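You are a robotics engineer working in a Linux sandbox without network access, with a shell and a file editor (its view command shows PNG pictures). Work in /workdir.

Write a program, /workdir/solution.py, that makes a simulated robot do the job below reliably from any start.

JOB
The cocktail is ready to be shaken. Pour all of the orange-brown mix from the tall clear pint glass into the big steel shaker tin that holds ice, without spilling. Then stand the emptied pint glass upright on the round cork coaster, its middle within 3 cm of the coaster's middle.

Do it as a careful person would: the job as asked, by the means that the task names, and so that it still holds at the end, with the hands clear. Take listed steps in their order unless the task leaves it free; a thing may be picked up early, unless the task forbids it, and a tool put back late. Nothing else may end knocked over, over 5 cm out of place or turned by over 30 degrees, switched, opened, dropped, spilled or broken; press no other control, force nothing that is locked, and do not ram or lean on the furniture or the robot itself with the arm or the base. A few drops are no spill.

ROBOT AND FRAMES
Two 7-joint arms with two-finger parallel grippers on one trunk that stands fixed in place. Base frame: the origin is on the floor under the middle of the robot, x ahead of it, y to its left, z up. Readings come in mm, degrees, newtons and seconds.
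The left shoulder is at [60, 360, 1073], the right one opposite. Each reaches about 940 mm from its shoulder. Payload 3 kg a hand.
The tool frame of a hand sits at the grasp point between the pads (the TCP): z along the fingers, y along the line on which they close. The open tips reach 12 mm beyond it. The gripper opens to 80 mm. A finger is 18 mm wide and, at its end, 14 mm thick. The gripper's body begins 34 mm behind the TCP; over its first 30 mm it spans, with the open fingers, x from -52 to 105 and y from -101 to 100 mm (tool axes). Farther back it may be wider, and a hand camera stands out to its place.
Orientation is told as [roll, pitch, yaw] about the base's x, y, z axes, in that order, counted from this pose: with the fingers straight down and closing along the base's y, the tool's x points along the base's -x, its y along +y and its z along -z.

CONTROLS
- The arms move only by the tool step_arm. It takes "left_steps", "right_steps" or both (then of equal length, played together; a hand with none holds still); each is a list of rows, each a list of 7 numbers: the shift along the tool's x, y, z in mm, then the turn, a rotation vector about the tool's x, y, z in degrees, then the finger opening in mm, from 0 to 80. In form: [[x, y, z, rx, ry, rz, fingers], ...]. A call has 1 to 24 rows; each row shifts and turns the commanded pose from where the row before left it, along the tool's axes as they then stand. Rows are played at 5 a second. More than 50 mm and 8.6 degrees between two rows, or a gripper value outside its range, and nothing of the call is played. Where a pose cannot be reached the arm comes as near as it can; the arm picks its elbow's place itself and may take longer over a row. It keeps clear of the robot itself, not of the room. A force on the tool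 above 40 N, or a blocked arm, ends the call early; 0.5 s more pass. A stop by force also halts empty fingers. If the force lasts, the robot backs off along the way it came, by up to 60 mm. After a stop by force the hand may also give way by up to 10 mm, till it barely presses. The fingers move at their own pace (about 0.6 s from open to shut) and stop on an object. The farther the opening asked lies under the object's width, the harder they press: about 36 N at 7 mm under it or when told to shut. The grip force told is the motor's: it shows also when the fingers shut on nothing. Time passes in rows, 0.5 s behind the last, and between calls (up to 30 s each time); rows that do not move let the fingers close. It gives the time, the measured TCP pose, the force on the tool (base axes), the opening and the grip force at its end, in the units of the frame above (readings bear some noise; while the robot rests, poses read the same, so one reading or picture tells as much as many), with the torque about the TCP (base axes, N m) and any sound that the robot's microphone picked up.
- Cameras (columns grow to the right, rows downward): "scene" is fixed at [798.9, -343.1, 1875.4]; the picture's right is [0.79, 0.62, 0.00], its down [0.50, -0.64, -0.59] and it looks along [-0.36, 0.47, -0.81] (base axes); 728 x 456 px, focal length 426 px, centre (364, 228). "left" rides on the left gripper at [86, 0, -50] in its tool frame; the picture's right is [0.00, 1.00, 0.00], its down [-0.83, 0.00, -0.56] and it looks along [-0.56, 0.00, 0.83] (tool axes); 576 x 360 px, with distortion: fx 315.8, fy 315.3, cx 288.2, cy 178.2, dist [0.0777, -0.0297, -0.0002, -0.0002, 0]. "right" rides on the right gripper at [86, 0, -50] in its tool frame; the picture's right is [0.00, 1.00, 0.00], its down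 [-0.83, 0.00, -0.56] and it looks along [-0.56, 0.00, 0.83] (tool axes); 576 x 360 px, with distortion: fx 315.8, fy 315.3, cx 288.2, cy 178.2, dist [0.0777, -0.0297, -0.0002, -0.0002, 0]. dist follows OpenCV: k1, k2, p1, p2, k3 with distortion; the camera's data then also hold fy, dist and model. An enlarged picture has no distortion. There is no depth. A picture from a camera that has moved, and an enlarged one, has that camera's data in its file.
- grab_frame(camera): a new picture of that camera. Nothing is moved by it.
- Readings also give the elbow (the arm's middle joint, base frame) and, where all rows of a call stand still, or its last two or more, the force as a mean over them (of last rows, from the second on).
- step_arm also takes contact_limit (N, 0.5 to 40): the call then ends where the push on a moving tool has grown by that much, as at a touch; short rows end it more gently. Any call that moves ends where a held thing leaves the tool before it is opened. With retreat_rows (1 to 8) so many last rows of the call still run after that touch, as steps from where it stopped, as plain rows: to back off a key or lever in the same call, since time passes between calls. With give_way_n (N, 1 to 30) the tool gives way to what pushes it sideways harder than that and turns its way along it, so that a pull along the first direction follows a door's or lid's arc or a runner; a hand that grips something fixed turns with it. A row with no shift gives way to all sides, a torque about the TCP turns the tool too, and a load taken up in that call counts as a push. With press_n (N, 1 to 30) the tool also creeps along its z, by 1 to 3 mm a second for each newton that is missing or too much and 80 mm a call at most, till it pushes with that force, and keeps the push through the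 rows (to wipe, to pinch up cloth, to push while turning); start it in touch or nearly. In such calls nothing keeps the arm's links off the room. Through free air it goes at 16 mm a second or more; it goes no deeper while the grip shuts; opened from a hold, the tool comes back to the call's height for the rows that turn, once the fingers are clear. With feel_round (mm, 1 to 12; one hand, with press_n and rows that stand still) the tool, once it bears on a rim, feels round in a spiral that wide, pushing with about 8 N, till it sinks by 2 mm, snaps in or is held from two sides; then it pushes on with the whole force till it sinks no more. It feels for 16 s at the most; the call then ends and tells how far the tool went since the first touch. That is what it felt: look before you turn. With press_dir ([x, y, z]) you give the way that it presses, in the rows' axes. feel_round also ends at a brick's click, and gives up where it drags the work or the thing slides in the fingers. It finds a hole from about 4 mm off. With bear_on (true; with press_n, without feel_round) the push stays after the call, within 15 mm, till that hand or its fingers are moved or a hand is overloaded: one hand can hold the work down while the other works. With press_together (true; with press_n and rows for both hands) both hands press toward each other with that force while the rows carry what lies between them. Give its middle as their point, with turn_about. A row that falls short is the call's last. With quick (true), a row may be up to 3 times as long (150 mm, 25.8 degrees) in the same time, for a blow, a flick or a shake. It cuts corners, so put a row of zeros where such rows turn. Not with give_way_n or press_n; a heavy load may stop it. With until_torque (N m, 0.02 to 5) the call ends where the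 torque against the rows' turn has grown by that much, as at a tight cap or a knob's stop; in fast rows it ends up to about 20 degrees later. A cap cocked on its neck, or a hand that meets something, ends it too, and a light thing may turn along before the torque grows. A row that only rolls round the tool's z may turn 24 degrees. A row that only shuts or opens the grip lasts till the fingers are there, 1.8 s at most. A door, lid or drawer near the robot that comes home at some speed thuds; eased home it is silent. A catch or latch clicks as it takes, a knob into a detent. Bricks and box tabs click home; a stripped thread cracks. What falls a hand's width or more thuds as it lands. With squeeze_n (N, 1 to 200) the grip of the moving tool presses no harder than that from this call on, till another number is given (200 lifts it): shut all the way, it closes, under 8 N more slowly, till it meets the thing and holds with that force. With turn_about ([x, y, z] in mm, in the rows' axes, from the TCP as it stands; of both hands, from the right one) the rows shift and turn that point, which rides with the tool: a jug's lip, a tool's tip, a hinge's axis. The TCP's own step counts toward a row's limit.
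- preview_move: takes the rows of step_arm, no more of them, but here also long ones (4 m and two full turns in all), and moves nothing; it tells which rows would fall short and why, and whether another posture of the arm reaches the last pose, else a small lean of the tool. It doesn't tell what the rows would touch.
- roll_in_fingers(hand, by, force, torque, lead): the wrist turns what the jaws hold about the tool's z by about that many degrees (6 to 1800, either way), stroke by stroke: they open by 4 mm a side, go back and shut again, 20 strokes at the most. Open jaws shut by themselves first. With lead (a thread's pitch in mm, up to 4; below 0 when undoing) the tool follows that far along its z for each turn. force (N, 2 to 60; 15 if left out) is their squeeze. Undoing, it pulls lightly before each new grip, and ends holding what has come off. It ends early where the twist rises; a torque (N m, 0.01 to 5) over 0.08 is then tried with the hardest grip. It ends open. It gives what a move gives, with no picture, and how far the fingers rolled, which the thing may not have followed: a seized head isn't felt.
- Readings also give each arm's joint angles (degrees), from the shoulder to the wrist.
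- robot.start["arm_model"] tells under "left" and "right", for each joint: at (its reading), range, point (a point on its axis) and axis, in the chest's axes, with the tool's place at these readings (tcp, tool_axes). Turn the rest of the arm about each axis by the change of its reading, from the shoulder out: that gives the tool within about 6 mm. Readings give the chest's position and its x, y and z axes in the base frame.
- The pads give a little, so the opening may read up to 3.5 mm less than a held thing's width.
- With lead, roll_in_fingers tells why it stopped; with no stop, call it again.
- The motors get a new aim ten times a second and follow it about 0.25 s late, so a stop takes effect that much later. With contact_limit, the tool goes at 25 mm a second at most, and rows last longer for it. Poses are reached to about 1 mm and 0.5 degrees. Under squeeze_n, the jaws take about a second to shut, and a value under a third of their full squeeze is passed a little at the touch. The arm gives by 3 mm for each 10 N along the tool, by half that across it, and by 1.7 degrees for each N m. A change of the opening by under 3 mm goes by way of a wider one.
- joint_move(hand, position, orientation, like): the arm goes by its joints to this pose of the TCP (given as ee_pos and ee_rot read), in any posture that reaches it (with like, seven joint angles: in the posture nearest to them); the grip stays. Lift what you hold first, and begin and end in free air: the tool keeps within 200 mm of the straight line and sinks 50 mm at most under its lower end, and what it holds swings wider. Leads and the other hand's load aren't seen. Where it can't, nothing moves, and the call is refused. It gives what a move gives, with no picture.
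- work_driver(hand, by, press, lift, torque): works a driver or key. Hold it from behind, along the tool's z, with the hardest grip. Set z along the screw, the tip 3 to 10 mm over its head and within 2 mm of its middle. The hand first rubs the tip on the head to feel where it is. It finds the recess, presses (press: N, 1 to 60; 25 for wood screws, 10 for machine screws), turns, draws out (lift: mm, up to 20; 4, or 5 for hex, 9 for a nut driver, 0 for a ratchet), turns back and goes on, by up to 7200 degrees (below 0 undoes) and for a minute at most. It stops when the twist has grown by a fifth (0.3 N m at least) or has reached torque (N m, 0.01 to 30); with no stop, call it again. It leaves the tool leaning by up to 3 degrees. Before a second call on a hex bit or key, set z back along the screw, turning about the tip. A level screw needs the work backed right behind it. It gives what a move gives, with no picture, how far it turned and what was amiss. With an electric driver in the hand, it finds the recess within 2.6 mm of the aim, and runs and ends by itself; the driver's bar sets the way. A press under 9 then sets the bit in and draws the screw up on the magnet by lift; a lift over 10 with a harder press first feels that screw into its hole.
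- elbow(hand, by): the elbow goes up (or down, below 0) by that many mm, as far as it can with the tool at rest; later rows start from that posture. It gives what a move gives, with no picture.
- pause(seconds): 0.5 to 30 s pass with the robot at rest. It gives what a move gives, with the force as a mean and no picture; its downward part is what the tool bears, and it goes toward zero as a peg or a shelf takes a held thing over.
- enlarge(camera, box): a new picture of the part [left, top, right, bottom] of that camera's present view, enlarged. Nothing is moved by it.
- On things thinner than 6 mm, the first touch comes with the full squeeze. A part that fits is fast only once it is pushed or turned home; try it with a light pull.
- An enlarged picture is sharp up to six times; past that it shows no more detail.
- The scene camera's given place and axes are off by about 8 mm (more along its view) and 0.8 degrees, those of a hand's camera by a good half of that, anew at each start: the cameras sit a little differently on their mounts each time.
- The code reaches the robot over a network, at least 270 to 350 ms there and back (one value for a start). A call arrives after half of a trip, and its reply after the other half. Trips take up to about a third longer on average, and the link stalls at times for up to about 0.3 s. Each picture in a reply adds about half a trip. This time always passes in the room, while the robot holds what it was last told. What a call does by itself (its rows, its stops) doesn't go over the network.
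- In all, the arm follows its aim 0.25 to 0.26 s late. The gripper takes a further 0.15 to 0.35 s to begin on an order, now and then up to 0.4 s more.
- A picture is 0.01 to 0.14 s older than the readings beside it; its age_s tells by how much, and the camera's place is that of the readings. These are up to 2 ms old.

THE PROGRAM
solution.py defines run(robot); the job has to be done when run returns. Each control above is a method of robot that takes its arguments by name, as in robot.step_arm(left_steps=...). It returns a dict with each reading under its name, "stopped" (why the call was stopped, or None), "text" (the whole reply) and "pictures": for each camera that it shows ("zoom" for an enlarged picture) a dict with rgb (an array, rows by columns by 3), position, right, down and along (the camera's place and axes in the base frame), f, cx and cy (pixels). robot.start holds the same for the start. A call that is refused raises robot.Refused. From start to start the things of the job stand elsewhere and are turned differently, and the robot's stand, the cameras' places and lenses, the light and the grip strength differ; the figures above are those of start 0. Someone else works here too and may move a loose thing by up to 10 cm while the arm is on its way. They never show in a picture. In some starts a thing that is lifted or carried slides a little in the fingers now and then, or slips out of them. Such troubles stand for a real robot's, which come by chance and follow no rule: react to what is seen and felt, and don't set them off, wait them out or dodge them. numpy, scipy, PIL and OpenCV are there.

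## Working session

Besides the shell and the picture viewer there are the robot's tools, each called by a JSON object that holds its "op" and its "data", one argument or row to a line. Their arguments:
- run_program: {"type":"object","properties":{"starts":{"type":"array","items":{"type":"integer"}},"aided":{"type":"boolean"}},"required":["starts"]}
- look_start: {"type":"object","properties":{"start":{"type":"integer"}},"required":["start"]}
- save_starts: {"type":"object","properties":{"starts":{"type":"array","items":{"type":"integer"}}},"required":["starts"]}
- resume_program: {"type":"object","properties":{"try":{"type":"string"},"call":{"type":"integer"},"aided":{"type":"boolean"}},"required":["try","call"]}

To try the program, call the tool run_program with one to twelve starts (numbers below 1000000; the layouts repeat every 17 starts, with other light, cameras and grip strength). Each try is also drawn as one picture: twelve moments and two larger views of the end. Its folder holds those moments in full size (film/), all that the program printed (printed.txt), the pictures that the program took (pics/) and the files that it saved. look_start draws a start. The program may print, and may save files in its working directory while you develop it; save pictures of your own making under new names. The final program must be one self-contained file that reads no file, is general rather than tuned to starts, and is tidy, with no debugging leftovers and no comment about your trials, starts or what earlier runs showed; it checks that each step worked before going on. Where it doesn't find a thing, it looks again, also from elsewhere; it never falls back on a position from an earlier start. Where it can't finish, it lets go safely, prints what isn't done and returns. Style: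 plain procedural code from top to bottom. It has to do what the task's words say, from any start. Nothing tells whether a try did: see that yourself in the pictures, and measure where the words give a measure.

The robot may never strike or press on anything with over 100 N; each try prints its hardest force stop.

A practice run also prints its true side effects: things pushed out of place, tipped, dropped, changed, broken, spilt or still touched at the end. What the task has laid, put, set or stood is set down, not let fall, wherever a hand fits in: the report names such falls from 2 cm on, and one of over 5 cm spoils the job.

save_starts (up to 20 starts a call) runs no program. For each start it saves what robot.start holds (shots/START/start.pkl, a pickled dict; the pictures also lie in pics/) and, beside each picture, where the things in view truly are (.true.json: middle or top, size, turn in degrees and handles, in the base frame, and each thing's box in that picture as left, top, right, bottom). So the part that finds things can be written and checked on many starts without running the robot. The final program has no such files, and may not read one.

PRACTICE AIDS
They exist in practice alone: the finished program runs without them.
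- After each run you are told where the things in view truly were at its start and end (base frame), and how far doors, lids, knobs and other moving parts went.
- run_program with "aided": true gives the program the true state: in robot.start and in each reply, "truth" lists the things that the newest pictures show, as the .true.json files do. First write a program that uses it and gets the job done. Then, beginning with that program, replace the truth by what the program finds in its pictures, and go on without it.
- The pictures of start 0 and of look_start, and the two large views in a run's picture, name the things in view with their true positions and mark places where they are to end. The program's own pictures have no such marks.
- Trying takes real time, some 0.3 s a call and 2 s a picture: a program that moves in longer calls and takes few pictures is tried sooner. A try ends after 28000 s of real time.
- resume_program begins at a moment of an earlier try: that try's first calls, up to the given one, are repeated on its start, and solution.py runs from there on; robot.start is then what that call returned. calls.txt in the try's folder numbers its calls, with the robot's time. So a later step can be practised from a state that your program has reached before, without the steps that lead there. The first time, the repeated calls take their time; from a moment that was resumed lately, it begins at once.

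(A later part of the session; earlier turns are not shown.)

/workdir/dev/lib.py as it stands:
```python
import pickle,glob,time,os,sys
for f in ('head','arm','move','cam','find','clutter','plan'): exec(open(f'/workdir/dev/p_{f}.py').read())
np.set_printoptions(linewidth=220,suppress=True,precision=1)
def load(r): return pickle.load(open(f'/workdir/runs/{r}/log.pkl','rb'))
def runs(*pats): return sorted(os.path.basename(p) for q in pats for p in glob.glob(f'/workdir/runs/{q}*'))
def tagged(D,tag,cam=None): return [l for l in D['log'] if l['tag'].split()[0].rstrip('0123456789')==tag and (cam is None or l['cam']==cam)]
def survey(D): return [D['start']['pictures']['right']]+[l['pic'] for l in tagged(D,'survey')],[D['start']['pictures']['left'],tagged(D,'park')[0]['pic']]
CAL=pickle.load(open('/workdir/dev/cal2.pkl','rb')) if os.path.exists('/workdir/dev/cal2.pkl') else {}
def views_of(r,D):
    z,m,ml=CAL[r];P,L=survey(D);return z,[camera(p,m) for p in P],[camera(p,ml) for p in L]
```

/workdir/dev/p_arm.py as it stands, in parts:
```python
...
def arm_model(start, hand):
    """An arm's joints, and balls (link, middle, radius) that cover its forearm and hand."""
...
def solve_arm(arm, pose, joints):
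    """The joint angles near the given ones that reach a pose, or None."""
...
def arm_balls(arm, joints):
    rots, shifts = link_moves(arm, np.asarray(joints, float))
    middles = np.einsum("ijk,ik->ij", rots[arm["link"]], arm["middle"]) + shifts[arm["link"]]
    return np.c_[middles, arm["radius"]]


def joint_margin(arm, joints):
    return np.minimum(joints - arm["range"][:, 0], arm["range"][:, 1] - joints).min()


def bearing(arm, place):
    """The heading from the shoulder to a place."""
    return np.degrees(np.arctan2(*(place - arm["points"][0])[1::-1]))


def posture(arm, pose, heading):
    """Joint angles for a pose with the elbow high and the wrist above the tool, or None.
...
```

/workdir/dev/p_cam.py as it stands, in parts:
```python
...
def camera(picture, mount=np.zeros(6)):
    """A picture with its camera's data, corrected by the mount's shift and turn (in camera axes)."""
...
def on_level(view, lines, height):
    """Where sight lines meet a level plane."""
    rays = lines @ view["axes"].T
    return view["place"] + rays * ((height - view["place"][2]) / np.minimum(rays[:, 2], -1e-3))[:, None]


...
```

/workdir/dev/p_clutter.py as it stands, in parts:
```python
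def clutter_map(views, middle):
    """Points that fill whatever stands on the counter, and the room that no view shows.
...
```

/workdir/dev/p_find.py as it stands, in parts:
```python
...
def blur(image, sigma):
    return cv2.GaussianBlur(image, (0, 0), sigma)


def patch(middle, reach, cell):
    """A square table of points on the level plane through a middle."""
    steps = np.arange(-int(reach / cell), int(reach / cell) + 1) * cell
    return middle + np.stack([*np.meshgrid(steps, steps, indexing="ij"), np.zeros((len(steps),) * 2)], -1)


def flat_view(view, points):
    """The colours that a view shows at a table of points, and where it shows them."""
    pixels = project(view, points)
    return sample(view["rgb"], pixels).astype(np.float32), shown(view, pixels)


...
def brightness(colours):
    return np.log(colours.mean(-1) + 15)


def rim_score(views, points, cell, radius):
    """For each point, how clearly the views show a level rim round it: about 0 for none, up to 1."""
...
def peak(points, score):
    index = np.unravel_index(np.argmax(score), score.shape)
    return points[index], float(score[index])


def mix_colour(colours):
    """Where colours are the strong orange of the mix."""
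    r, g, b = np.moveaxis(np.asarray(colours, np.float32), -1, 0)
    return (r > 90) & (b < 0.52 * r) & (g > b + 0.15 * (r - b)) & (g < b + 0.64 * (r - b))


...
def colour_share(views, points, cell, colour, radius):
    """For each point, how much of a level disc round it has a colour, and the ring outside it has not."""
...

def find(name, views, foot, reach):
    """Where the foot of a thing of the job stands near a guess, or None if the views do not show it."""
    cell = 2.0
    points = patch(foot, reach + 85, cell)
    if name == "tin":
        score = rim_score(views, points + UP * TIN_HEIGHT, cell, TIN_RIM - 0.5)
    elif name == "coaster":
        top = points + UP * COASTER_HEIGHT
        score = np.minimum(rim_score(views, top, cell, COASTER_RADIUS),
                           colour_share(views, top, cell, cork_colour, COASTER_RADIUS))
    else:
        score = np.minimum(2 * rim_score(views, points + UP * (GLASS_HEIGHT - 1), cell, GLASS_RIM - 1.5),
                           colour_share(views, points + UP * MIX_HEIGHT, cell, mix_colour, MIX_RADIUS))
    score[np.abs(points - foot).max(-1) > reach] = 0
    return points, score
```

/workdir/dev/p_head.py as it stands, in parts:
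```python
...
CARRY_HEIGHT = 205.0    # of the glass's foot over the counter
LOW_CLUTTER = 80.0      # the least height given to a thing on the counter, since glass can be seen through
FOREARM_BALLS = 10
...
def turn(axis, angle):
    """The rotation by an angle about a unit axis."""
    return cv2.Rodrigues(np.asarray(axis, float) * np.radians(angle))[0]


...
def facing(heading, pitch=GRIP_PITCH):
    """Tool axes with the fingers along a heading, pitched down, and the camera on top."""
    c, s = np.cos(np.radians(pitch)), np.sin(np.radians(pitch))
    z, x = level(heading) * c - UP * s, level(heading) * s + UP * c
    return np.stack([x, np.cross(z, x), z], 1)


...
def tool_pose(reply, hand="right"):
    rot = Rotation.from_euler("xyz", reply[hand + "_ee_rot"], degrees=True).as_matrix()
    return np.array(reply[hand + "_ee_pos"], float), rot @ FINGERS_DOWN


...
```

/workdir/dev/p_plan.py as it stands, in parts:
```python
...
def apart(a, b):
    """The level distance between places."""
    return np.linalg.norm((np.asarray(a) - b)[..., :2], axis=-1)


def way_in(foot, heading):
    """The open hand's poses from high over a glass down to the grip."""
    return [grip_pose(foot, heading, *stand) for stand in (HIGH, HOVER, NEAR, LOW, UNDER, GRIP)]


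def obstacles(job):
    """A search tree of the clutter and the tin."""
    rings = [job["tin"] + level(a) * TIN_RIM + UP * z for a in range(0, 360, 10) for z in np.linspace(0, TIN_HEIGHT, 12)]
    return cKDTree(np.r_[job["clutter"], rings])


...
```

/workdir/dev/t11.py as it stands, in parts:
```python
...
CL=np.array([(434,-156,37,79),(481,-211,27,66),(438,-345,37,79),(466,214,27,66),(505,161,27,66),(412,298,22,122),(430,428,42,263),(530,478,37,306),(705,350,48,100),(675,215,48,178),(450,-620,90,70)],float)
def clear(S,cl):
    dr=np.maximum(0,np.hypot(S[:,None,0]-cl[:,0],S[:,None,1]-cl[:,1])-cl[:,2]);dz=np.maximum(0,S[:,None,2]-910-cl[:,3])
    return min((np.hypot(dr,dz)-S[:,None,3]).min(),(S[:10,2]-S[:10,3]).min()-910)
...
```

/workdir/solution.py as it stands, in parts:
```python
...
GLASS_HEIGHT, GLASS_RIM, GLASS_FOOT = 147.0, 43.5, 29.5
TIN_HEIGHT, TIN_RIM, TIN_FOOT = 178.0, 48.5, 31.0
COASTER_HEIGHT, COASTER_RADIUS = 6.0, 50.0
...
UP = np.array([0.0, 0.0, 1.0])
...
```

```bash
cd /workdir; cat > dev/t12.py <<'E'
exec(open('dev/lib.py').read())
exec(open('dev/t11.py').read().split('for r in runs')[0].split('\n',1)[1])
out=[]
cm=cv2.applyColorMap(np.arange(256,dtype=np.uint8)[None],cv2.COLORMAP_JET)[0]
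for a in sys.argv[1:]:
    r,w,sw=a.split(':')
    D=load(r);z,VR,VL=views_of(r,D);C=clutter_map(VR+VL,np.array([600,0,z]));T=D['log'][0]['truth']
    G,K,N=[np.r_[T[n][:2],z] for n in('pint mixing glass','coaster','steel shaker tin')]
    for p in(G,K,N): C=C[apart(C,p)>55]
    job=dict(arm=arm_model(D['start'],'right'),clutter=C,tin=N,counter=z);tree=obstacles(job);cl=CL.copy();cl[:,:2]+=N[:2]-[675,215]
    foot=G if w=='g' else K+UP*6;h=bearing(job['arm'],foot)+int(sw)
    im=np.zeros((400,560,3),np.uint8);px=lambda x,y:(int((y+560)/2),int((x-240)/2))
    for c in C: cv2.circle(im,px(c[0],c[1]),1,cm[int(np.clip((c[2]-z-50)*.9,0,255))].tolist(),-1)
    for c in cl: cv2.circle(im,px(c[0],c[1]),int(c[2]/2),(255,255,255),1)
    P=way_in(foot,h)[::-1];q=posture(job['arm'],P[0],h);best=(99,)
    for i,p in enumerate(P):
        q=solve_arm(job['arm'],p,q);B=arm_balls(job['arm'],q);d,k=tree.query(B[:,:3]);j=np.argmin(d-B[:,3])
        if d[j]-B[j,3]<best[0]: best=(d[j]-B[j,3],i,j,B,tree.data[k[j]])
    for b in best[3]: cv2.circle(im,px(*b[:2]),int(b[3]/2),(0,200,0),1)
    cv2.circle(im,px(*best[4][:2]),4,(255,0,255),-1);print(a,best[:3],best[3][best[2]],best[4])
    out.append(im)
while len(out)%3: out.append(out[0]*0)
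cv2.imwrite('dev/v.png',np.vstack([np.hstack(out[i:i+3]) for i in range(0,len(out),3)]))
E
python3 dev/t12.py 013_start12:g:325 013_start12:g:50 013_start27:g:55 013_start41:g:255 013_start52:c:85 011_start5:g:320
```

```text
013_start12:g:325 (np.float64(3.0372728023622955), 0, np.int64(6)) [ 421.9  -73.8 1043.6   52. ] [ 438. -126. 1050.]
013_start12:g:50 (np.float64(-3.190447816643479), 0, np.int64(46)) [682.3   7.4 991.5  14. ] [684.  18. 990.]
013_start27:g:55 (np.float64(2.704655532741725), 0, np.int64(45)) [653.   91.6 990.   11. ] [666.  96. 990.]
013_start41:g:255 (np.float64(1.7293869487165061), 0, np.int64(45)) [364.5 -54.1 989.8  11. ] [360.  -66.  989.9]
013_start52:c:85 (np.float64(-41.78971913450454), 1, np.int64(8)) [ 652.8 -359.8  999.4   52. ] [ 654.  -360.   989.3]
011_start5:g:320 (np.float64(8.69156655814913), 2, np.int64(18)) [568.4 122.8 985.4  19. ] [570.  150.  990.3]
```

View /workdir/dev/v.png

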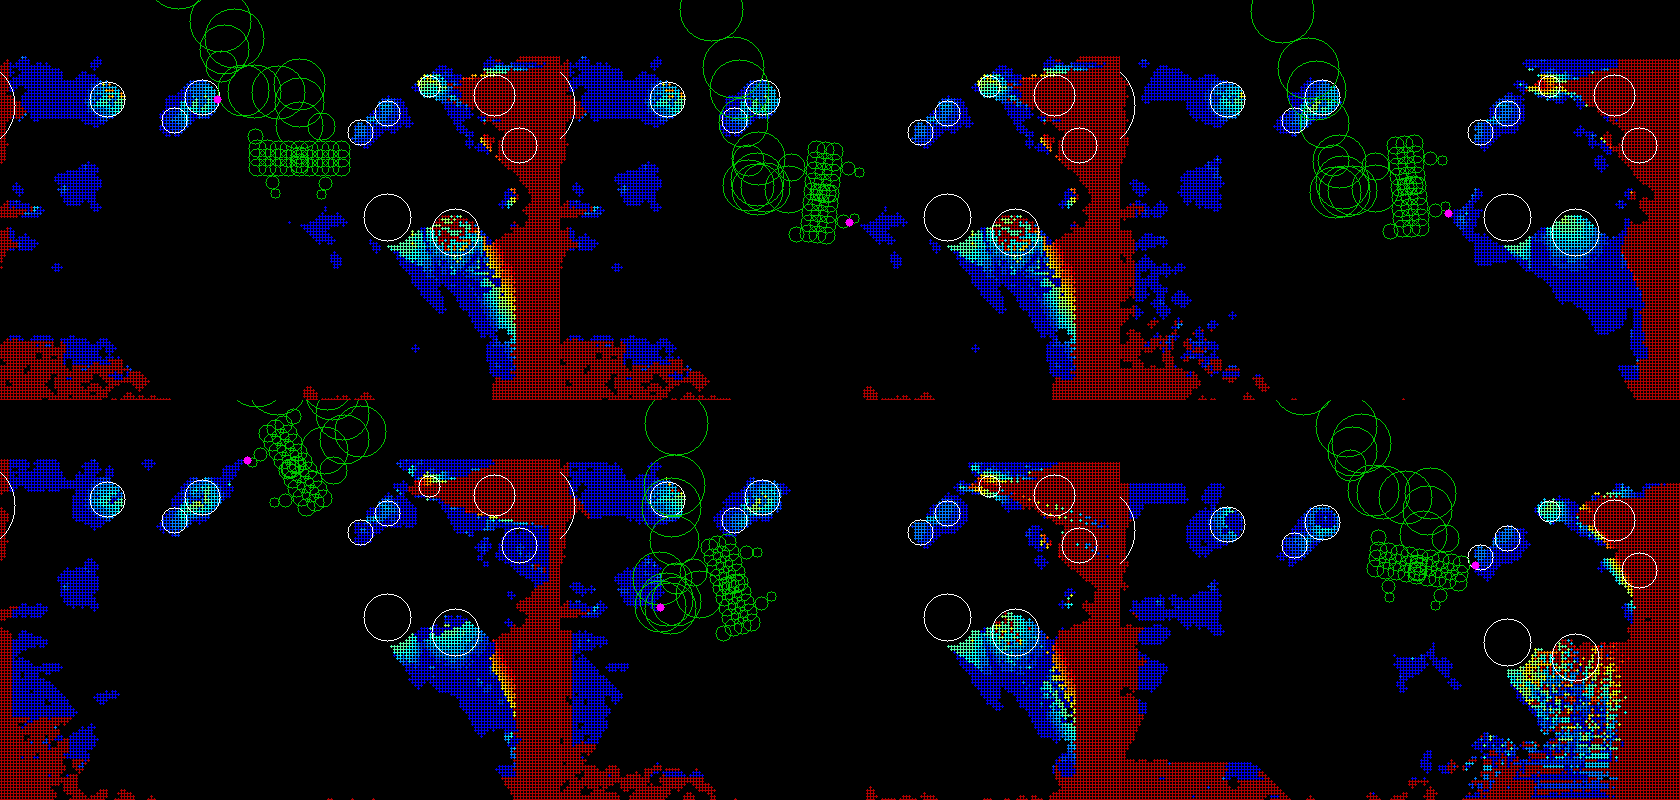

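```bash
cd /workdir; cat > dev/t13.py <<'E'
exec(open('dev/lib.py').read())
exec(open('dev/t11.py').read().split('for r in runs')[0].split('\n',1)[1])
R={}
for r in runs('011','012','013'):
    D=load(r);z,VR,VL=views_of(r,D);T=D['log'][0]['truth']
    G,K,N=[np.r_[T[n][:2],z] for n in('pint mixing glass','coaster','steel shaker tin')]
    arm=arm_model(D['start'],'right');cl=CL.copy();cl[:,:2]+=N[:2]-[675,215];E=[]
    for w,foot in enumerate((G,K+UP*6)):
        for sw in range(25,340,5):
            h=bearing(arm,foot)+sw;P=way_in(foot,h)[::-1];q=posture(arm,P[0],h);B=[];m=99
            for p in P:
                q=None if q is None else solve_arm(arm,p,q)
                if q is not None: B.append(arm_balls(arm,q));m=min(m,joint_margin(arm,q))
            if q is not None: E.append((w,sw,min(clear(b,cl) for b in B),m,np.array(B)))
    R[r]=(E,G,K,N)
pickle.dump(R,open('dev/balls.pkl','wb'))
E
python3 dev/t13.py
cat > dev/t14.py <<'E'
exec(open('dev/lib.py').read())
R=pickle.load(open('dev/balls.pkl','rb'));LOW_CLUTTER=float(sys.argv[1]);o=[];over=[]
for r,(E,G,K,N) in R.items():
    D=load(r);z,VR,VL=views_of(r,D);C=clutter_map(VR+VL,np.array([600,0,z]))
    for p in(G,K,N): C=C[apart(C,p)>60]
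    tree=obstacles(dict(clutter=C,tin=N));S=[[],[]]
    for w,sw,c,m,B in E:
        b=B.reshape(-1,4);rm=min((tree.query(b[:,:3],distance_upper_bound=150)[0]-b[:,3]).min()-6,(B[:,:10,2]-B[:,:10,3]).min()-z)
        if c<10: over.append((rm-max(c,-5),rm,c,r,w,sw))
        S[w].append((min(rm,30)+2*min(rm-12,0)+.3*min(m,25)+15*(sw>180),sw,rm,c))
    o.append(r[9:]+' '+' '.join('%d:%.0f/%.0f'%max(s)[1:] for s in S))
print(sys.argv[1],' | '.join(o));print([('%.0f %.0f'%x[1:3],*x[3:]) for x in sorted(over)[-5:]])
E
(python3 dev/t14.py 20 & python3 dev/t14.py 40; wait); python3 dev/t14.py 60
```

```text
20 11 325:32/31 95:37/37 | 12 55:20/32 255:12/20 | 13 315:32/33 315:27/27 | 15 300:30/29 290:12/13 | 16 85:28/32 240:29/38 | 4 100:18/27 65:5/38 | 5 320:3/-3 90:28/38 | 6 320:32/32 105:35/38 | 8 290:25/22 250:13/11 | 9 315:32/32 100:32/38 | 6 320:32/32 105:35/38 | 11 325:32/32 95:33/38 | 12 55:20/32 255:12/20 | 16 85:28/32 245:27/38 | 27 50:5/32 290:20/14 | 3 45:14/32 240:13/20 | 4 105:19/32 85:38/38 | 41 255:7/32 255:32/23 | 52 295:32/31 275:-9/1 | 8 290:25/22 255:9/24
[('-3 -5', '011_start12', 0, 325), ('5 3', '011_start8', 1, 245), ('1 -1', '011_start8', 0, 280), ('12 8', '013_start27', 1, 285), ('3 -3', '011_start5', 0, 320)]
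40 11 325:32/31 95:37/37 | 12 55:18/32 255:12/20 | 13 315:32/33 315:27/27 | 15 300:30/29 290:12/13 | 16 70:13/32 255:11/38 | 4 110:14/32 65:5/38 | 5 320:3/-3 90:25/38 | 6 320:32/32 105:34/38 | 8 290:25/22 250:13/11 | 9 315:32/32 95:33/38 | 6 320:32/32 105:34/38 | 11 325:32/32 95:33/38 | 12 55:20/32 255:12/20 | 16 85:28/32 245:27/38 | 27 50:5/32 290:20/14 | 3 45:14/32 240:10/20 | 4 110:17/32 85:38/38 | 41 255:7/32 255:32/23 | 52 290:32/31 275:-9/1 | 8 290:25/22 255:9/24
[('-3 -5', '011_start12', 0, 325), ('5 3', '011_start8', 1, 245), ('1 -1', '011_start8', 0, 280), ('12 8', '013_start27', 1, 285), ('3 -3', '011_start5', 0, 320)]
60 11 325:31/31 95:25/37 | 12 50:7/32 255:12/20 | 13 315:32/33 315:27/27 | 15 300:30/29 290:12/13 | 16 70:13/32 255:11/38 | 4 115:12/24 65:5/38 | 5 320:3/-3 90:25/38 | 6 320:32/32 105:34/38 | 8 290:25/22 250:13/11 | 9 315:32/32 95:33/38 | 6 320:32/32 105:34/38 | 11 325:31/32 300:13/21 | 12 50:10/32 255:12/20 | 16 85:28/32 245:27/38 | 27 50:5/32 290:20/14 | 3 40:-0/32 240:3/20 | 4 115:9/24 85:38/38 | 41 255:7/32 250:27/21 | 52 280:31/31 275:-9/1 | 8 290:25/22 255:9/24
[('-3 -5', '011_start12', 0, 325), ('5 3', '011_start8', 1, 245), ('1 -1', '011_start8', 0, 280), ('12 8', '013_start27', 1, 285), ('3 -3', '011_start5', 0, 320)]
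```

```bash
cd /workdir; sed -i 's/^LOW_CLUTTER = 80.0/LOW_CLUTTER = 20.0/' dev/p_head.py; python3 - <<'E'
import pickle
R=pickle.load(open('dev/balls.pkl','rb'))
for r,w in(('011_start5',0),('013_start52',1),('011_start4',1)):
    print(r,R[r][1+w],[(sw,round(c)) for ww,sw,c,m,B in R[r][0] if ww==w and c>0])
E
python3 dev/t12.py 011_start5:g:55 013_start52:c:85 011_start4:c:85
```

```text
011_start5 [701.          15.         910.30976988] [(40, 8), (45, 31), (50, 32), (55, 32), (60, 32), (65, 32), (70, 32), (75, 32), (80, 32), (85, 32), (325, 3), (330, 1), (335, 6)]
013_start52 [ 588.         -147.          909.30179849] [(85, 3), (90, 11), (95, 19), (100, 27), (105, 36), (110, 37), (115, 37), (275, 1)]
011_start4 [639.         -24.         910.35221021] [(25, 5), (30, 18), (35, 33), (40, 38), (45, 38), (50, 38), (55, 38), (60, 38), (65, 38), (70, 38), (75, 38), (80, 38), (85, 38), (90, 38), (95, 38), (295, 14), (300, 4), (325, 2)]
011_start5:g:55 (np.float64(-3.772601173756687), 0, np.int64(46)) [751.7 -15.2 991.7  14. ] [756.   -6.  990.3]
013_start52:c:85 (np.float64(-22.851439261625437), 0, np.int64(2)) [ 451.5 -338.4 1242.8   60. ] [ 420.  -324.  1229.3]
011_start4:c:85 (np.float64(-51.59195136063113), 2, np.int64(0)) [ 338.8 -296.2 1230.9   65. ] [ 348.  -306.  1230.4]
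```

View /workdir/dev/v.png

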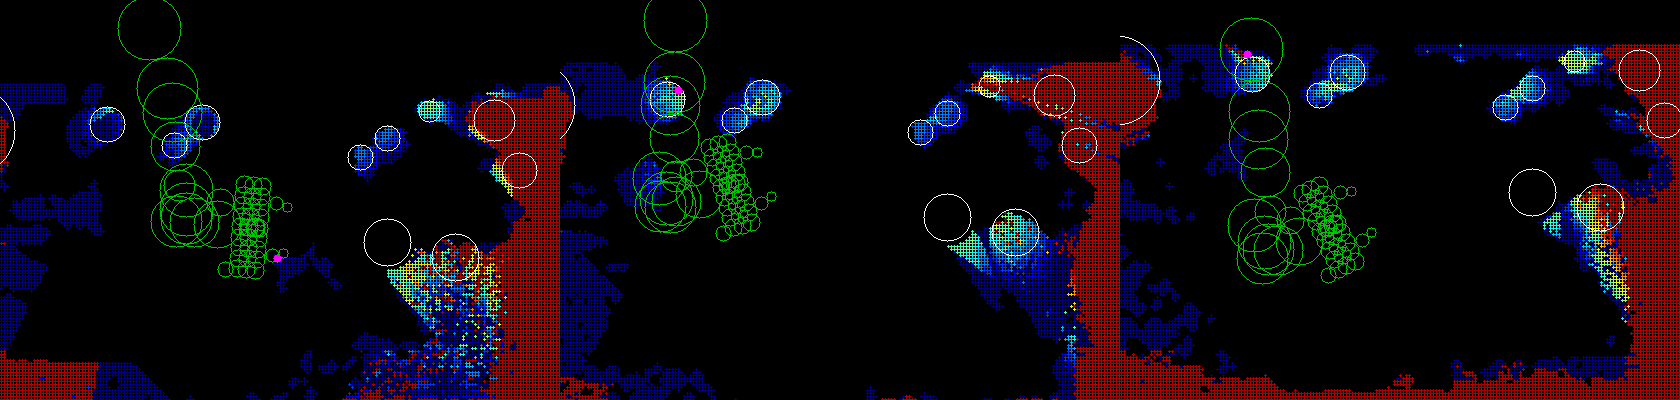

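```bash
cd /workdir; cat > dev/p_clutter.py <<'E'
def clutter_map(views, middle):
    """Points that fill whatever stands on the counter, and the room that no view shows.

    The bare counter shows the same specks from every side. Where the views disagree something stands,
    and it is no higher than a level through which a view sees bare counter.
    """
    cell = 2.0
    points = patch(middle, 600, cell)
    colours, seen = zip(*(flat_view(view, points) for view in views))
    specks = [blur(brightness(c), 0.6) - blur(brightness(c), 2.0) for c in colours]
    power = [blur(s * s, 2.2) for s in specks]
    agreed = np.zeros((len(views), *points.shape[:2]), int)
    for j in range(len(views)):
        for i in range(j):
            alike = blur(specks[i] * specks[j], 2.2) > 0.75 * np.sqrt(power[i] * power[j] + 1e-7)
            agreed[[i, j]] += alike & seen[i] & seen[j]
    bare_in = [ndimage.binary_erosion(count > 0, iterations=2) for count in agreed]
    bare = ndimage.binary_opening(agreed.sum(0) >= 4, iterations=2)
    front = points[ndimage.binary_opening(bare, iterations=12)][:, 0].min(initial=middle[0])
    grid, filled = points[::3, ::3], (~bare & (points[..., 0] > front + 20))[::3, ::3]
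    layers = []
    for height in range(20, 340, 20):
        filled = ndimage.binary_opening(filled, np.ones((3, 3)))
        layers.append(grid[filled] + UP * height)
        for view, mask in zip(views, bare_in):
            behind = on_level(view, (grid[filled] + UP * height - view["place"]) @ view["axes"], middle[2])
            filled[filled.copy()] = ~ndimage.map_coordinates(mask, (behind - points[0, 0])[:, :2].T / cell, order=0)
    return np.concatenate(layers)
E
sed -i '/^LOW_CLUTTER/d' dev/p_head.py
(python3 dev/t14.py 20 & sed 's/b=B.reshape(-1,4)/b=B[:,:-4].reshape(-1,4)/' dev/t14.py > dev/t15.py; python3 dev/t15.py 21; wait)
```

```text
20 11 325:32/31 95:38/37 | 12 55:20/32 250:14/28 | 13 315:32/33 315:29/27 | 15 295:32/32 290:15/13 | 16 110:32/32 255:38/38 | 4 110:29/32 95:38/38 | 5 325:15/3 295:19/14 | 6 320:32/32 110:38/38 | 8 295:22/21 250:13/11 | 9 315:32/32 100:38/38 | 6 320:32/32 110:38/38 | 11 325:32/32 95:38/38 | 12 55:20/32 250:14/28 | 16 110:32/32 255:37/38 | 27 55:19/32 290:20/14 | 3 45:14/32 240:13/20 | 4 110:29/32 95:38/38 | 41 290:31/32 265:35/38 | 52 295:32/31 115:29/37 | 8 295:22/21 250:13/12
[('10 5', '011_start4', 1, 25), ('3 -3', '011_start5', 0, 320), ('12 1', '011_start5', 0, 330), ('15 3', '011_start5', 0, 325), ('17 -4', '011_start5', 1, 300)]
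21 11 325:32/31 95:38/37 | 12 80:32/32 250:14/28 | 13 315:32/33 315:29/27 | 15 295:32/32 290:15/13 | 16 110:32/32 255:38/38 | 4 110:29/32 95:38/38 | 5 325:15/3 295:19/14 | 6 320:32/32 110:38/38 | 8 295:22/21 250:13/11 | 9 315:32/32 100:38/38 | 6 320:32/32 110:38/38 | 11 325:32/32 95:38/38 | 12 80:32/32 250:14/28 | 16 110:32/32 255:37/38 | 27 75:32/32 290:20/14 | 3 70:30/32 240:13/20 | 4 110:29/32 95:38/38 | 41 300:32/32 265:35/38 | 52 295:32/31 115:29/37 | 8 295:22/21 250:13/12
[('10 5', '011_start4', 1, 25), ('3 -3', '011_start5', 0, 320), ('12 1', '011_start5', 0, 330), ('15 3', '011_start5', 0, 325), ('17 -4', '011_start5', 1, 300)]
```

```bash
cd /workdir; sed -i "s/LOW_CLUTTER=float(sys.argv\[1\]);/exec(open('dev\/p_clutter.py').read().replace(*sys.argv[1].split('@')));/" dev/t15.py
(python3 dev/t15.py 'count > 0, iterations=2@count > 1, iterations=2' & python3 dev/t15.py 'count > 0, iterations=2@count > 0, iterations=4'; wait)
(python3 dev/t15.py 'count > 0, iterations=2@count > 0, iterations=3' & python3 dev/t15.py '> 0.75 *@> 0.82 *'; wait)
```

```text
count > 0, iterations=2@count > 0, iterations=4 11 325:32/31 95:38/37 | 12 80:30/32 255:8/20 | 13 315:32/33 315:29/27 | 15 295:32/32 290:12/13 | 16 85:26/32 245:31/38 | 4 110:25/32 65:1/38 | 5 55:18/32 90:28/38 | 6 320:32/32 110:38/38 | 8 295:22/21 250:12/11 | 9 315:32/32 100:38/38 | 6 320:32/32 110:38/38 | 11 325:32/32 95:38/38 | 12 80:32/32 255:8/20 | 16 85:26/32 245:31/38 | 27 60:32/32 290:20/14 | 3 60:32/32 240:10/20 | 4 110:25/32 95:38/38 | 41 300:32/32 250:30/21 | 52 290:32/31 115:27/37 | 8 295:22/21 250:12/12
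[('-3 -5', '013_start12', 0, 325), ('-3 -5', '011_start12', 0, 325), ('5 3', '011_start8', 1, 245), ('8 5', '011_start13', 1, 300), ('3 -3', '011_start5', 0, 320)]
count > 0, iterations=2@count > 1, iterations=2 11 325:32/31 95:38/37 | 12 55:25/32 255:12/20 | 13 315:32/33 315:29/27 | 15 295:32/32 290:12/13 | 16 85:32/32 255:37/38 | 4 110:21/32 65:-16/38 | 5 55:18/32 85:16/38 | 6 320:32/32 105:36/38 | 8 295:22/21 250:13/11 | 9 315:32/32 100:38/38 | 6 320:32/32 110:38/38 | 11 325:32/32 90:31/38 | 12 55:25/32 255:12/20 | 16 85:32/32 255:37/38 | 27 60:32/32 290:20/14 | 3 60:31/32 240:10/20 | 4 110:21/32 95:38/38 | 41 270:31/32 265:34/38 | 52 285:32/31 110:16/37 | 8 295:22/21 250:13/12
[('5 3', '011_start8', 1, 245), ('-2 -5', '013_start12', 0, 325), ('-2 -5', '011_start12', 0, 325), ('8 5', '011_start13', 1, 300), ('3 -3', '011_start5', 0, 320)]
count > 0, iterations=2@count > 0, iterations=3 11 325:32/31 95:38/37 | 12 80:30/32 255:8/20 | 13 315:32/33 315:29/27 | 15 295:32/32 290:12/13 | 16 90:31/32 255:37/38 | 4 110:25/32 295:2/14 | 5 325:15/3 90:28/38 | 6 320:32/32 110:38/38 | 8 295:22/21 250:13/11 | 9 315:32/32 100:38/38 | 6 320:32/32 110:38/38 | 11 325:32/32 95:38/38 | 12 80:32/32 255:8/20 | 16 105:32/32 255:33/38 | 27 70:32/32 290:20/14 | 3 60:32/32 240:10/20 | 4 110:25/32 95:38/38 | 41 300:32/32 265:35/38 | 52 295:31/31 115:29/37 | 8 295:22/21 250:12/12
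[('8 5', '011_start13', 1, 300), ('3 -3', '011_start5', 0, 320), ('5 -4', '011_start5', 1, 300), ('12 1', '011_start5', 0, 330), ('15 3', '011_start5', 0, 325)]
> 0.75 *@> 0.82 * 11 325:32/31 90:28/37 | 12 80:30/32 255:8/20 | 13 315:32/33 315:25/27 | 15 295:32/32 290:12/13 | 16 85:24/32 255:37/38 | 4 110:25/32 295:2/14 | 5 55:12/32 90:25/38 | 6 320:32/32 110:38/38 | 8 295:22/21 255:9/24 | 9 315:32/32 100:37/38 | 6 320:32/32 110:38/38 | 11 325:32/32 95:38/38 | 12 80:32/32 255:8/20 | 16 85:26/32 255:37/38 | 27 70:32/32 295:18/20 | 3 60:32/32 240:8/20 | 4 110:25/32 95:38/38 | 41 300:32/32 265:34/38 | 52 295:31/31 115:24/37 | 8 295:22/21 250:12/12
[('7 6', '013_start8', 0, 305), ('5 3', '013_start8', 1, 245), ('7 3', '011_start5', 0, 325), ('-0 -4', '011_start5', 1, 300), ('3 -3', '011_start5', 0, 320)]
```

```bash
cd /workdir; sed -i 's/count > 0, iterations=2/count > 0, iterations=4/' dev/p_clutter.py; python3 dev/show.py 013_start27,013_start41,013_start16 tinzoom,tiltzoom,upzoom,low,upright,overlow,check 4 400; cat dev/show.py
```

```text
import pickle,sys,cv2,numpy as np
# show.py run[,run] tag[,tag] cols width
ims=[]
w=int(sys.argv[4]);h=w*5//8
for r in sys.argv[1].split(','):
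    D=pickle.load(open(f'runs/{r}/log.pkl','rb'))
    for l in D['log']:
        if sys.argv[2]=='all' or any(t==l['tag'].split()[0] or t==l['tag'].split()[0]+':'+l['cam'] for t in sys.argv[2].split(',')):
            im=cv2.resize(l['pic']['rgb'][...,::-1],(w,h),interpolation=cv2.INTER_AREA).copy()
            cv2.putText(im,r[4:]+' '+l['tag']+' '+l['cam'],(5,16),0,0.5,(0,255,0),1);ims.append(im)
c=int(sys.argv[3])
while len(ims)%c: ims.append(ims[0]*0)
cv2.imwrite('dev/v.png',np.vstack([np.hstack(ims[i:i+c]) for i in range(0,len(ims),c)]))
```

View /workdir/dev/v.png

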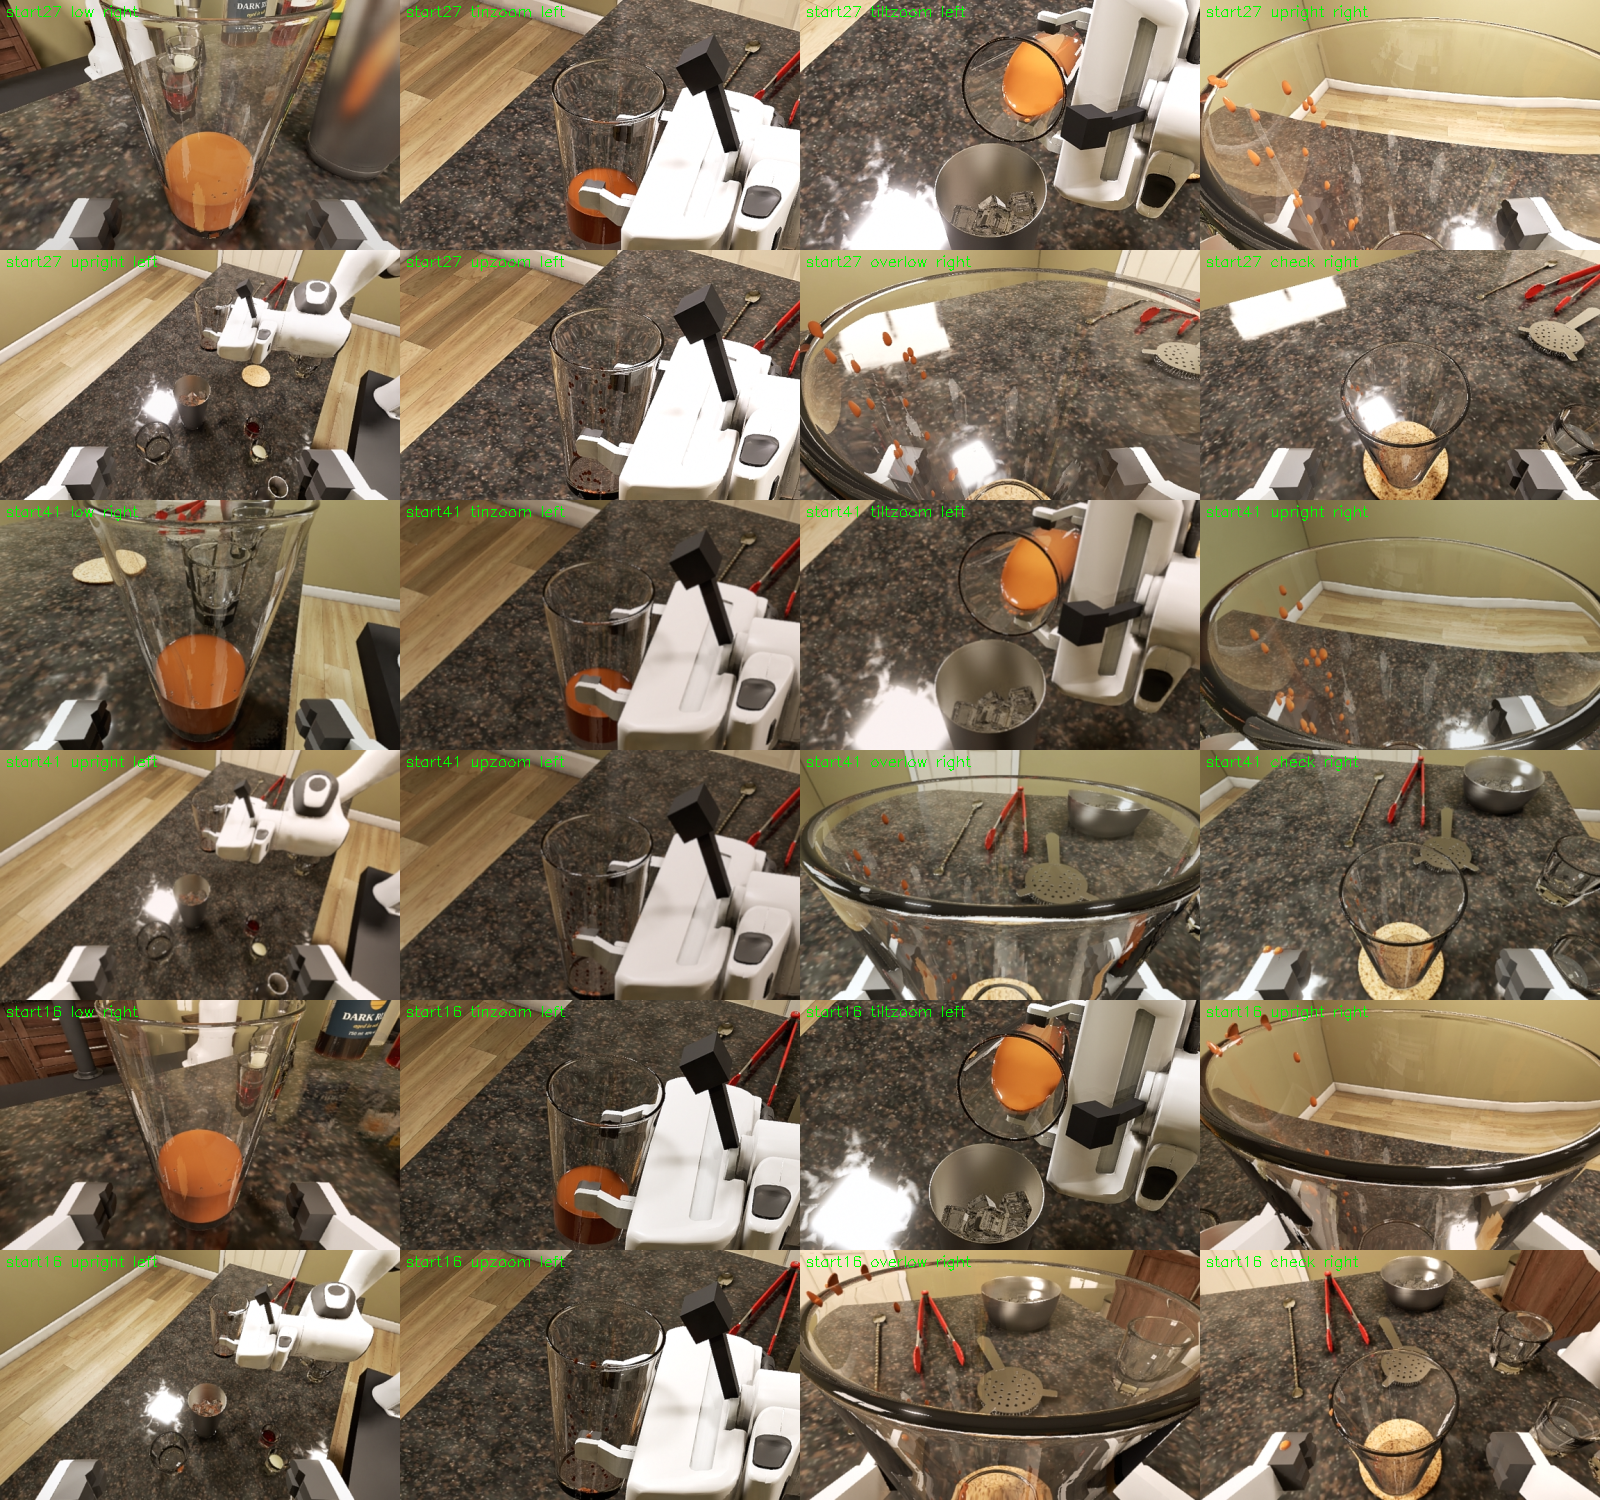

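```bash
cd /workdir; python3 - <<'E'
s=open('dev/p_find.py').read()
s=s[:s.index('def find(')]+'''def find(name, views, foot, reach):
    """The likeliest place of a thing's foot near a guess, and how clearly the views show it there."""
    cell = 2.0
    points = patch(foot, reach + 85, cell)
    if name == "tin":
        score = 1.5 * rim_score(views, points + UP * TIN_HEIGHT, cell, TIN_RIM - 0.5)
    elif name == "coaster":
        top = points + UP * COASTER_HEIGHT
        score = np.minimum(rim_score(views, top, cell, COASTER_RADIUS),
                           colour_share(views, top, cell, cork_colour, COASTER_RADIUS))
    else:
        score = 2 * rim_score(views, points + UP * (GLASS_HEIGHT - 1), cell, GLASS_RIM - 1.5)
        if name == "full glass":
            score = np.minimum(score, colour_share(views, points + UP * MIX_HEIGHT, cell, mix_colour, MIX_RADIUS))
    return peak(points, np.where(apart(points, foot) <= reach, score, 0))


def fit_rim(view, middle, reach, axes=np.eye(3)):
    """The middle of the glass's rim near a guess, in the plane of the first two axes, and how clearly it shows."""
    cell = 0.7
    offset = patch(np.zeros(3), reach + GLASS_RIM + 8, cell)
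    points = middle + offset @ axes.T
    return peak(points, np.where(apart(offset, 0) <= reach, rim_score([view], points, cell, GLASS_RIM - 1.5), 0))
'''
open('dev/p_find.py','w').write(s)
E
cat > dev/t16.py <<'E'
exec(open('dev/lib.py').read())
N={'tin':'steel shaker tin','full glass':'pint mixing glass','empty glass':'pint mixing glass','coaster':'coaster'}
def rep(name,l,z,m,reach=120,dz=0):
    tr=np.r_[l['truth'][N[name]][:2],z+dz];v=camera(l['pic'],m);p,s=find(name,[v],tr,reach)
    return '%3.0f %.2f'%(apart(p,tr),s)
for r in runs(*sys.argv[1:]):
    D=load(r);z,m,ml=CAL[r];o=[]
    if not tagged(D,'end'): continue
    o+=['tin',rep('tin',tagged(D,'tin','left')[0],z,ml),rep('tin',tagged(D,'tiltzoom')[0],z,ml,30)]
    l=tagged(D,'tiltzoom')[0];p,R=tool_pose(l['now']);ax=R@turn([0,1,0],0)@facing(0).T;c=p+ax@[6.5,0,64];v=camera(l['pic'],ml)
    q,s=fit_rim(v,c,30,ax);o+=['held',((q-c)@ax)[:2],'%.2f'%s,((l['truth'][N['full glass']]-p)@ax-[6.5,0,-8.5]).round(0),[round(t['tilt']) for t in l['all'] if t['name'][0]=='p']]
    for tag in('tinzoom','upzoom'):
        l=tagged(D,tag)[0];p,R=tool_pose(l['now']);ax=R@facing(0).T;P=patch(p+ax@[6.5,0,-62],18,2);c,seen=flat_view(camera(l['pic'],ml),P);o.append('%.2f'%mix_colour(c).mean())
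    l=tagged(D,'low')[0];tr=np.r_[l['truth'][N['full glass']][:2],z];P=patch(tr,90,2);p,s=peak(P,colour_share([camera(l['pic'],m)],P+UP*MIX_HEIGHT,2,mix_colour,MIX_RADIUS))
    ax=tool_pose(l['now'])[1]@facing(0).T;o+=['low',((p-tr)@ax)[:2],'%.2f'%s]
    l=tagged(D,'check')[0];o+=['chk',rep('empty glass',l,z,m,dz=6),rep('coaster',l,z,m),'over',rep('coaster',tagged(D,'over','left')[0],z,ml)]
    print(r[9:],*o)
E
python3 dev/t16.py 013 012 011
```

```text
Traceback (most recent call last):
  File "/workdir/dev/t16.py", line 9, in <module>
    o+=['tin',rep('tin',tagged(D,'tin','left')[0],z,ml),rep('tin',tagged(D,'tiltzoom')[0],z,ml,30)]
                                                                  ~~~~~~~~~~~~~~~~~~~~^^^
IndexError: list index out of range
```

```bash
cd /workdir; python3 dev/t16.py 013 012
```

```text
6 tin   2 0.85   2 0.96 held [-0.  -1.4] 0.63 [ 1.  0. -6.] [60] 0.24 0.00 low [-0.5  1.9] 0.58 chk  98 0.49   3 0.53 over   2 0.96
11 tin   2 0.82   2 1.00 held [7.  2.1] 0.70 [ 1. -0.  6.] [60] 0.03 0.00 low [-7.   1.8] 0.51 chk   2 0.64   3 0.44 over   2 0.94
12 tin   0 0.74   0 0.88 held [ 2.8 -1.4] 0.69 [ 1. -0.  1.] [58] 0.14 0.00 low [-8.8  1.3] 0.93 chk   3 0.79   3 0.59 over   2 0.96
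16 tin   2 1.07   2 1.00 held [-1.4 -0. ] 0.69 [-0.  0.  1.] [60] 0.20 0.00 low [-8.9 -0.4] 0.93 chk   3 0.86   2 0.61 over   2 0.47
27 tin   0 0.67   0 0.82 held [1.4 0. ] 0.71 [ 1. -0.  0.] [60] 0.13 0.00 low [-8.7  2. ] 0.94 chk   2 0.75   0 0.41 over   0 0.93
3 tin   3 0.75   3 0.74 held [7.7 0.7] 0.73 [3. 1. 4.] [58] 0.05 0.00 low [-7.2 -0.8] 0.96 chk   3 0.93   2 0.61 over   6 0.33
41 tin   2 0.87   2 0.94 held [ 1.4 -2.8] 0.61 [ 0. -0. -5.] [60] 0.26 0.00 low [-2.6 -1.1] 0.96 chk   3 0.85   0 0.59 over   0 0.55
52 tin   4 0.75   2 0.91 held [-1.4 -0. ] 0.70 [ 1.  0. -0.] [60] 0.14 0.01 low [-1.6 -1.2] 0.86 chk   2 0.85   0 0.59 over   2 0.95
8 tin   2 0.88   2 0.99 held [16.1  4.2] 0.64 [5. 1. 8.] [60] 0.02 0.00 low [-8.9  0.3] 0.93 chk   2 0.59   2 0.68 over   4 0.63
```

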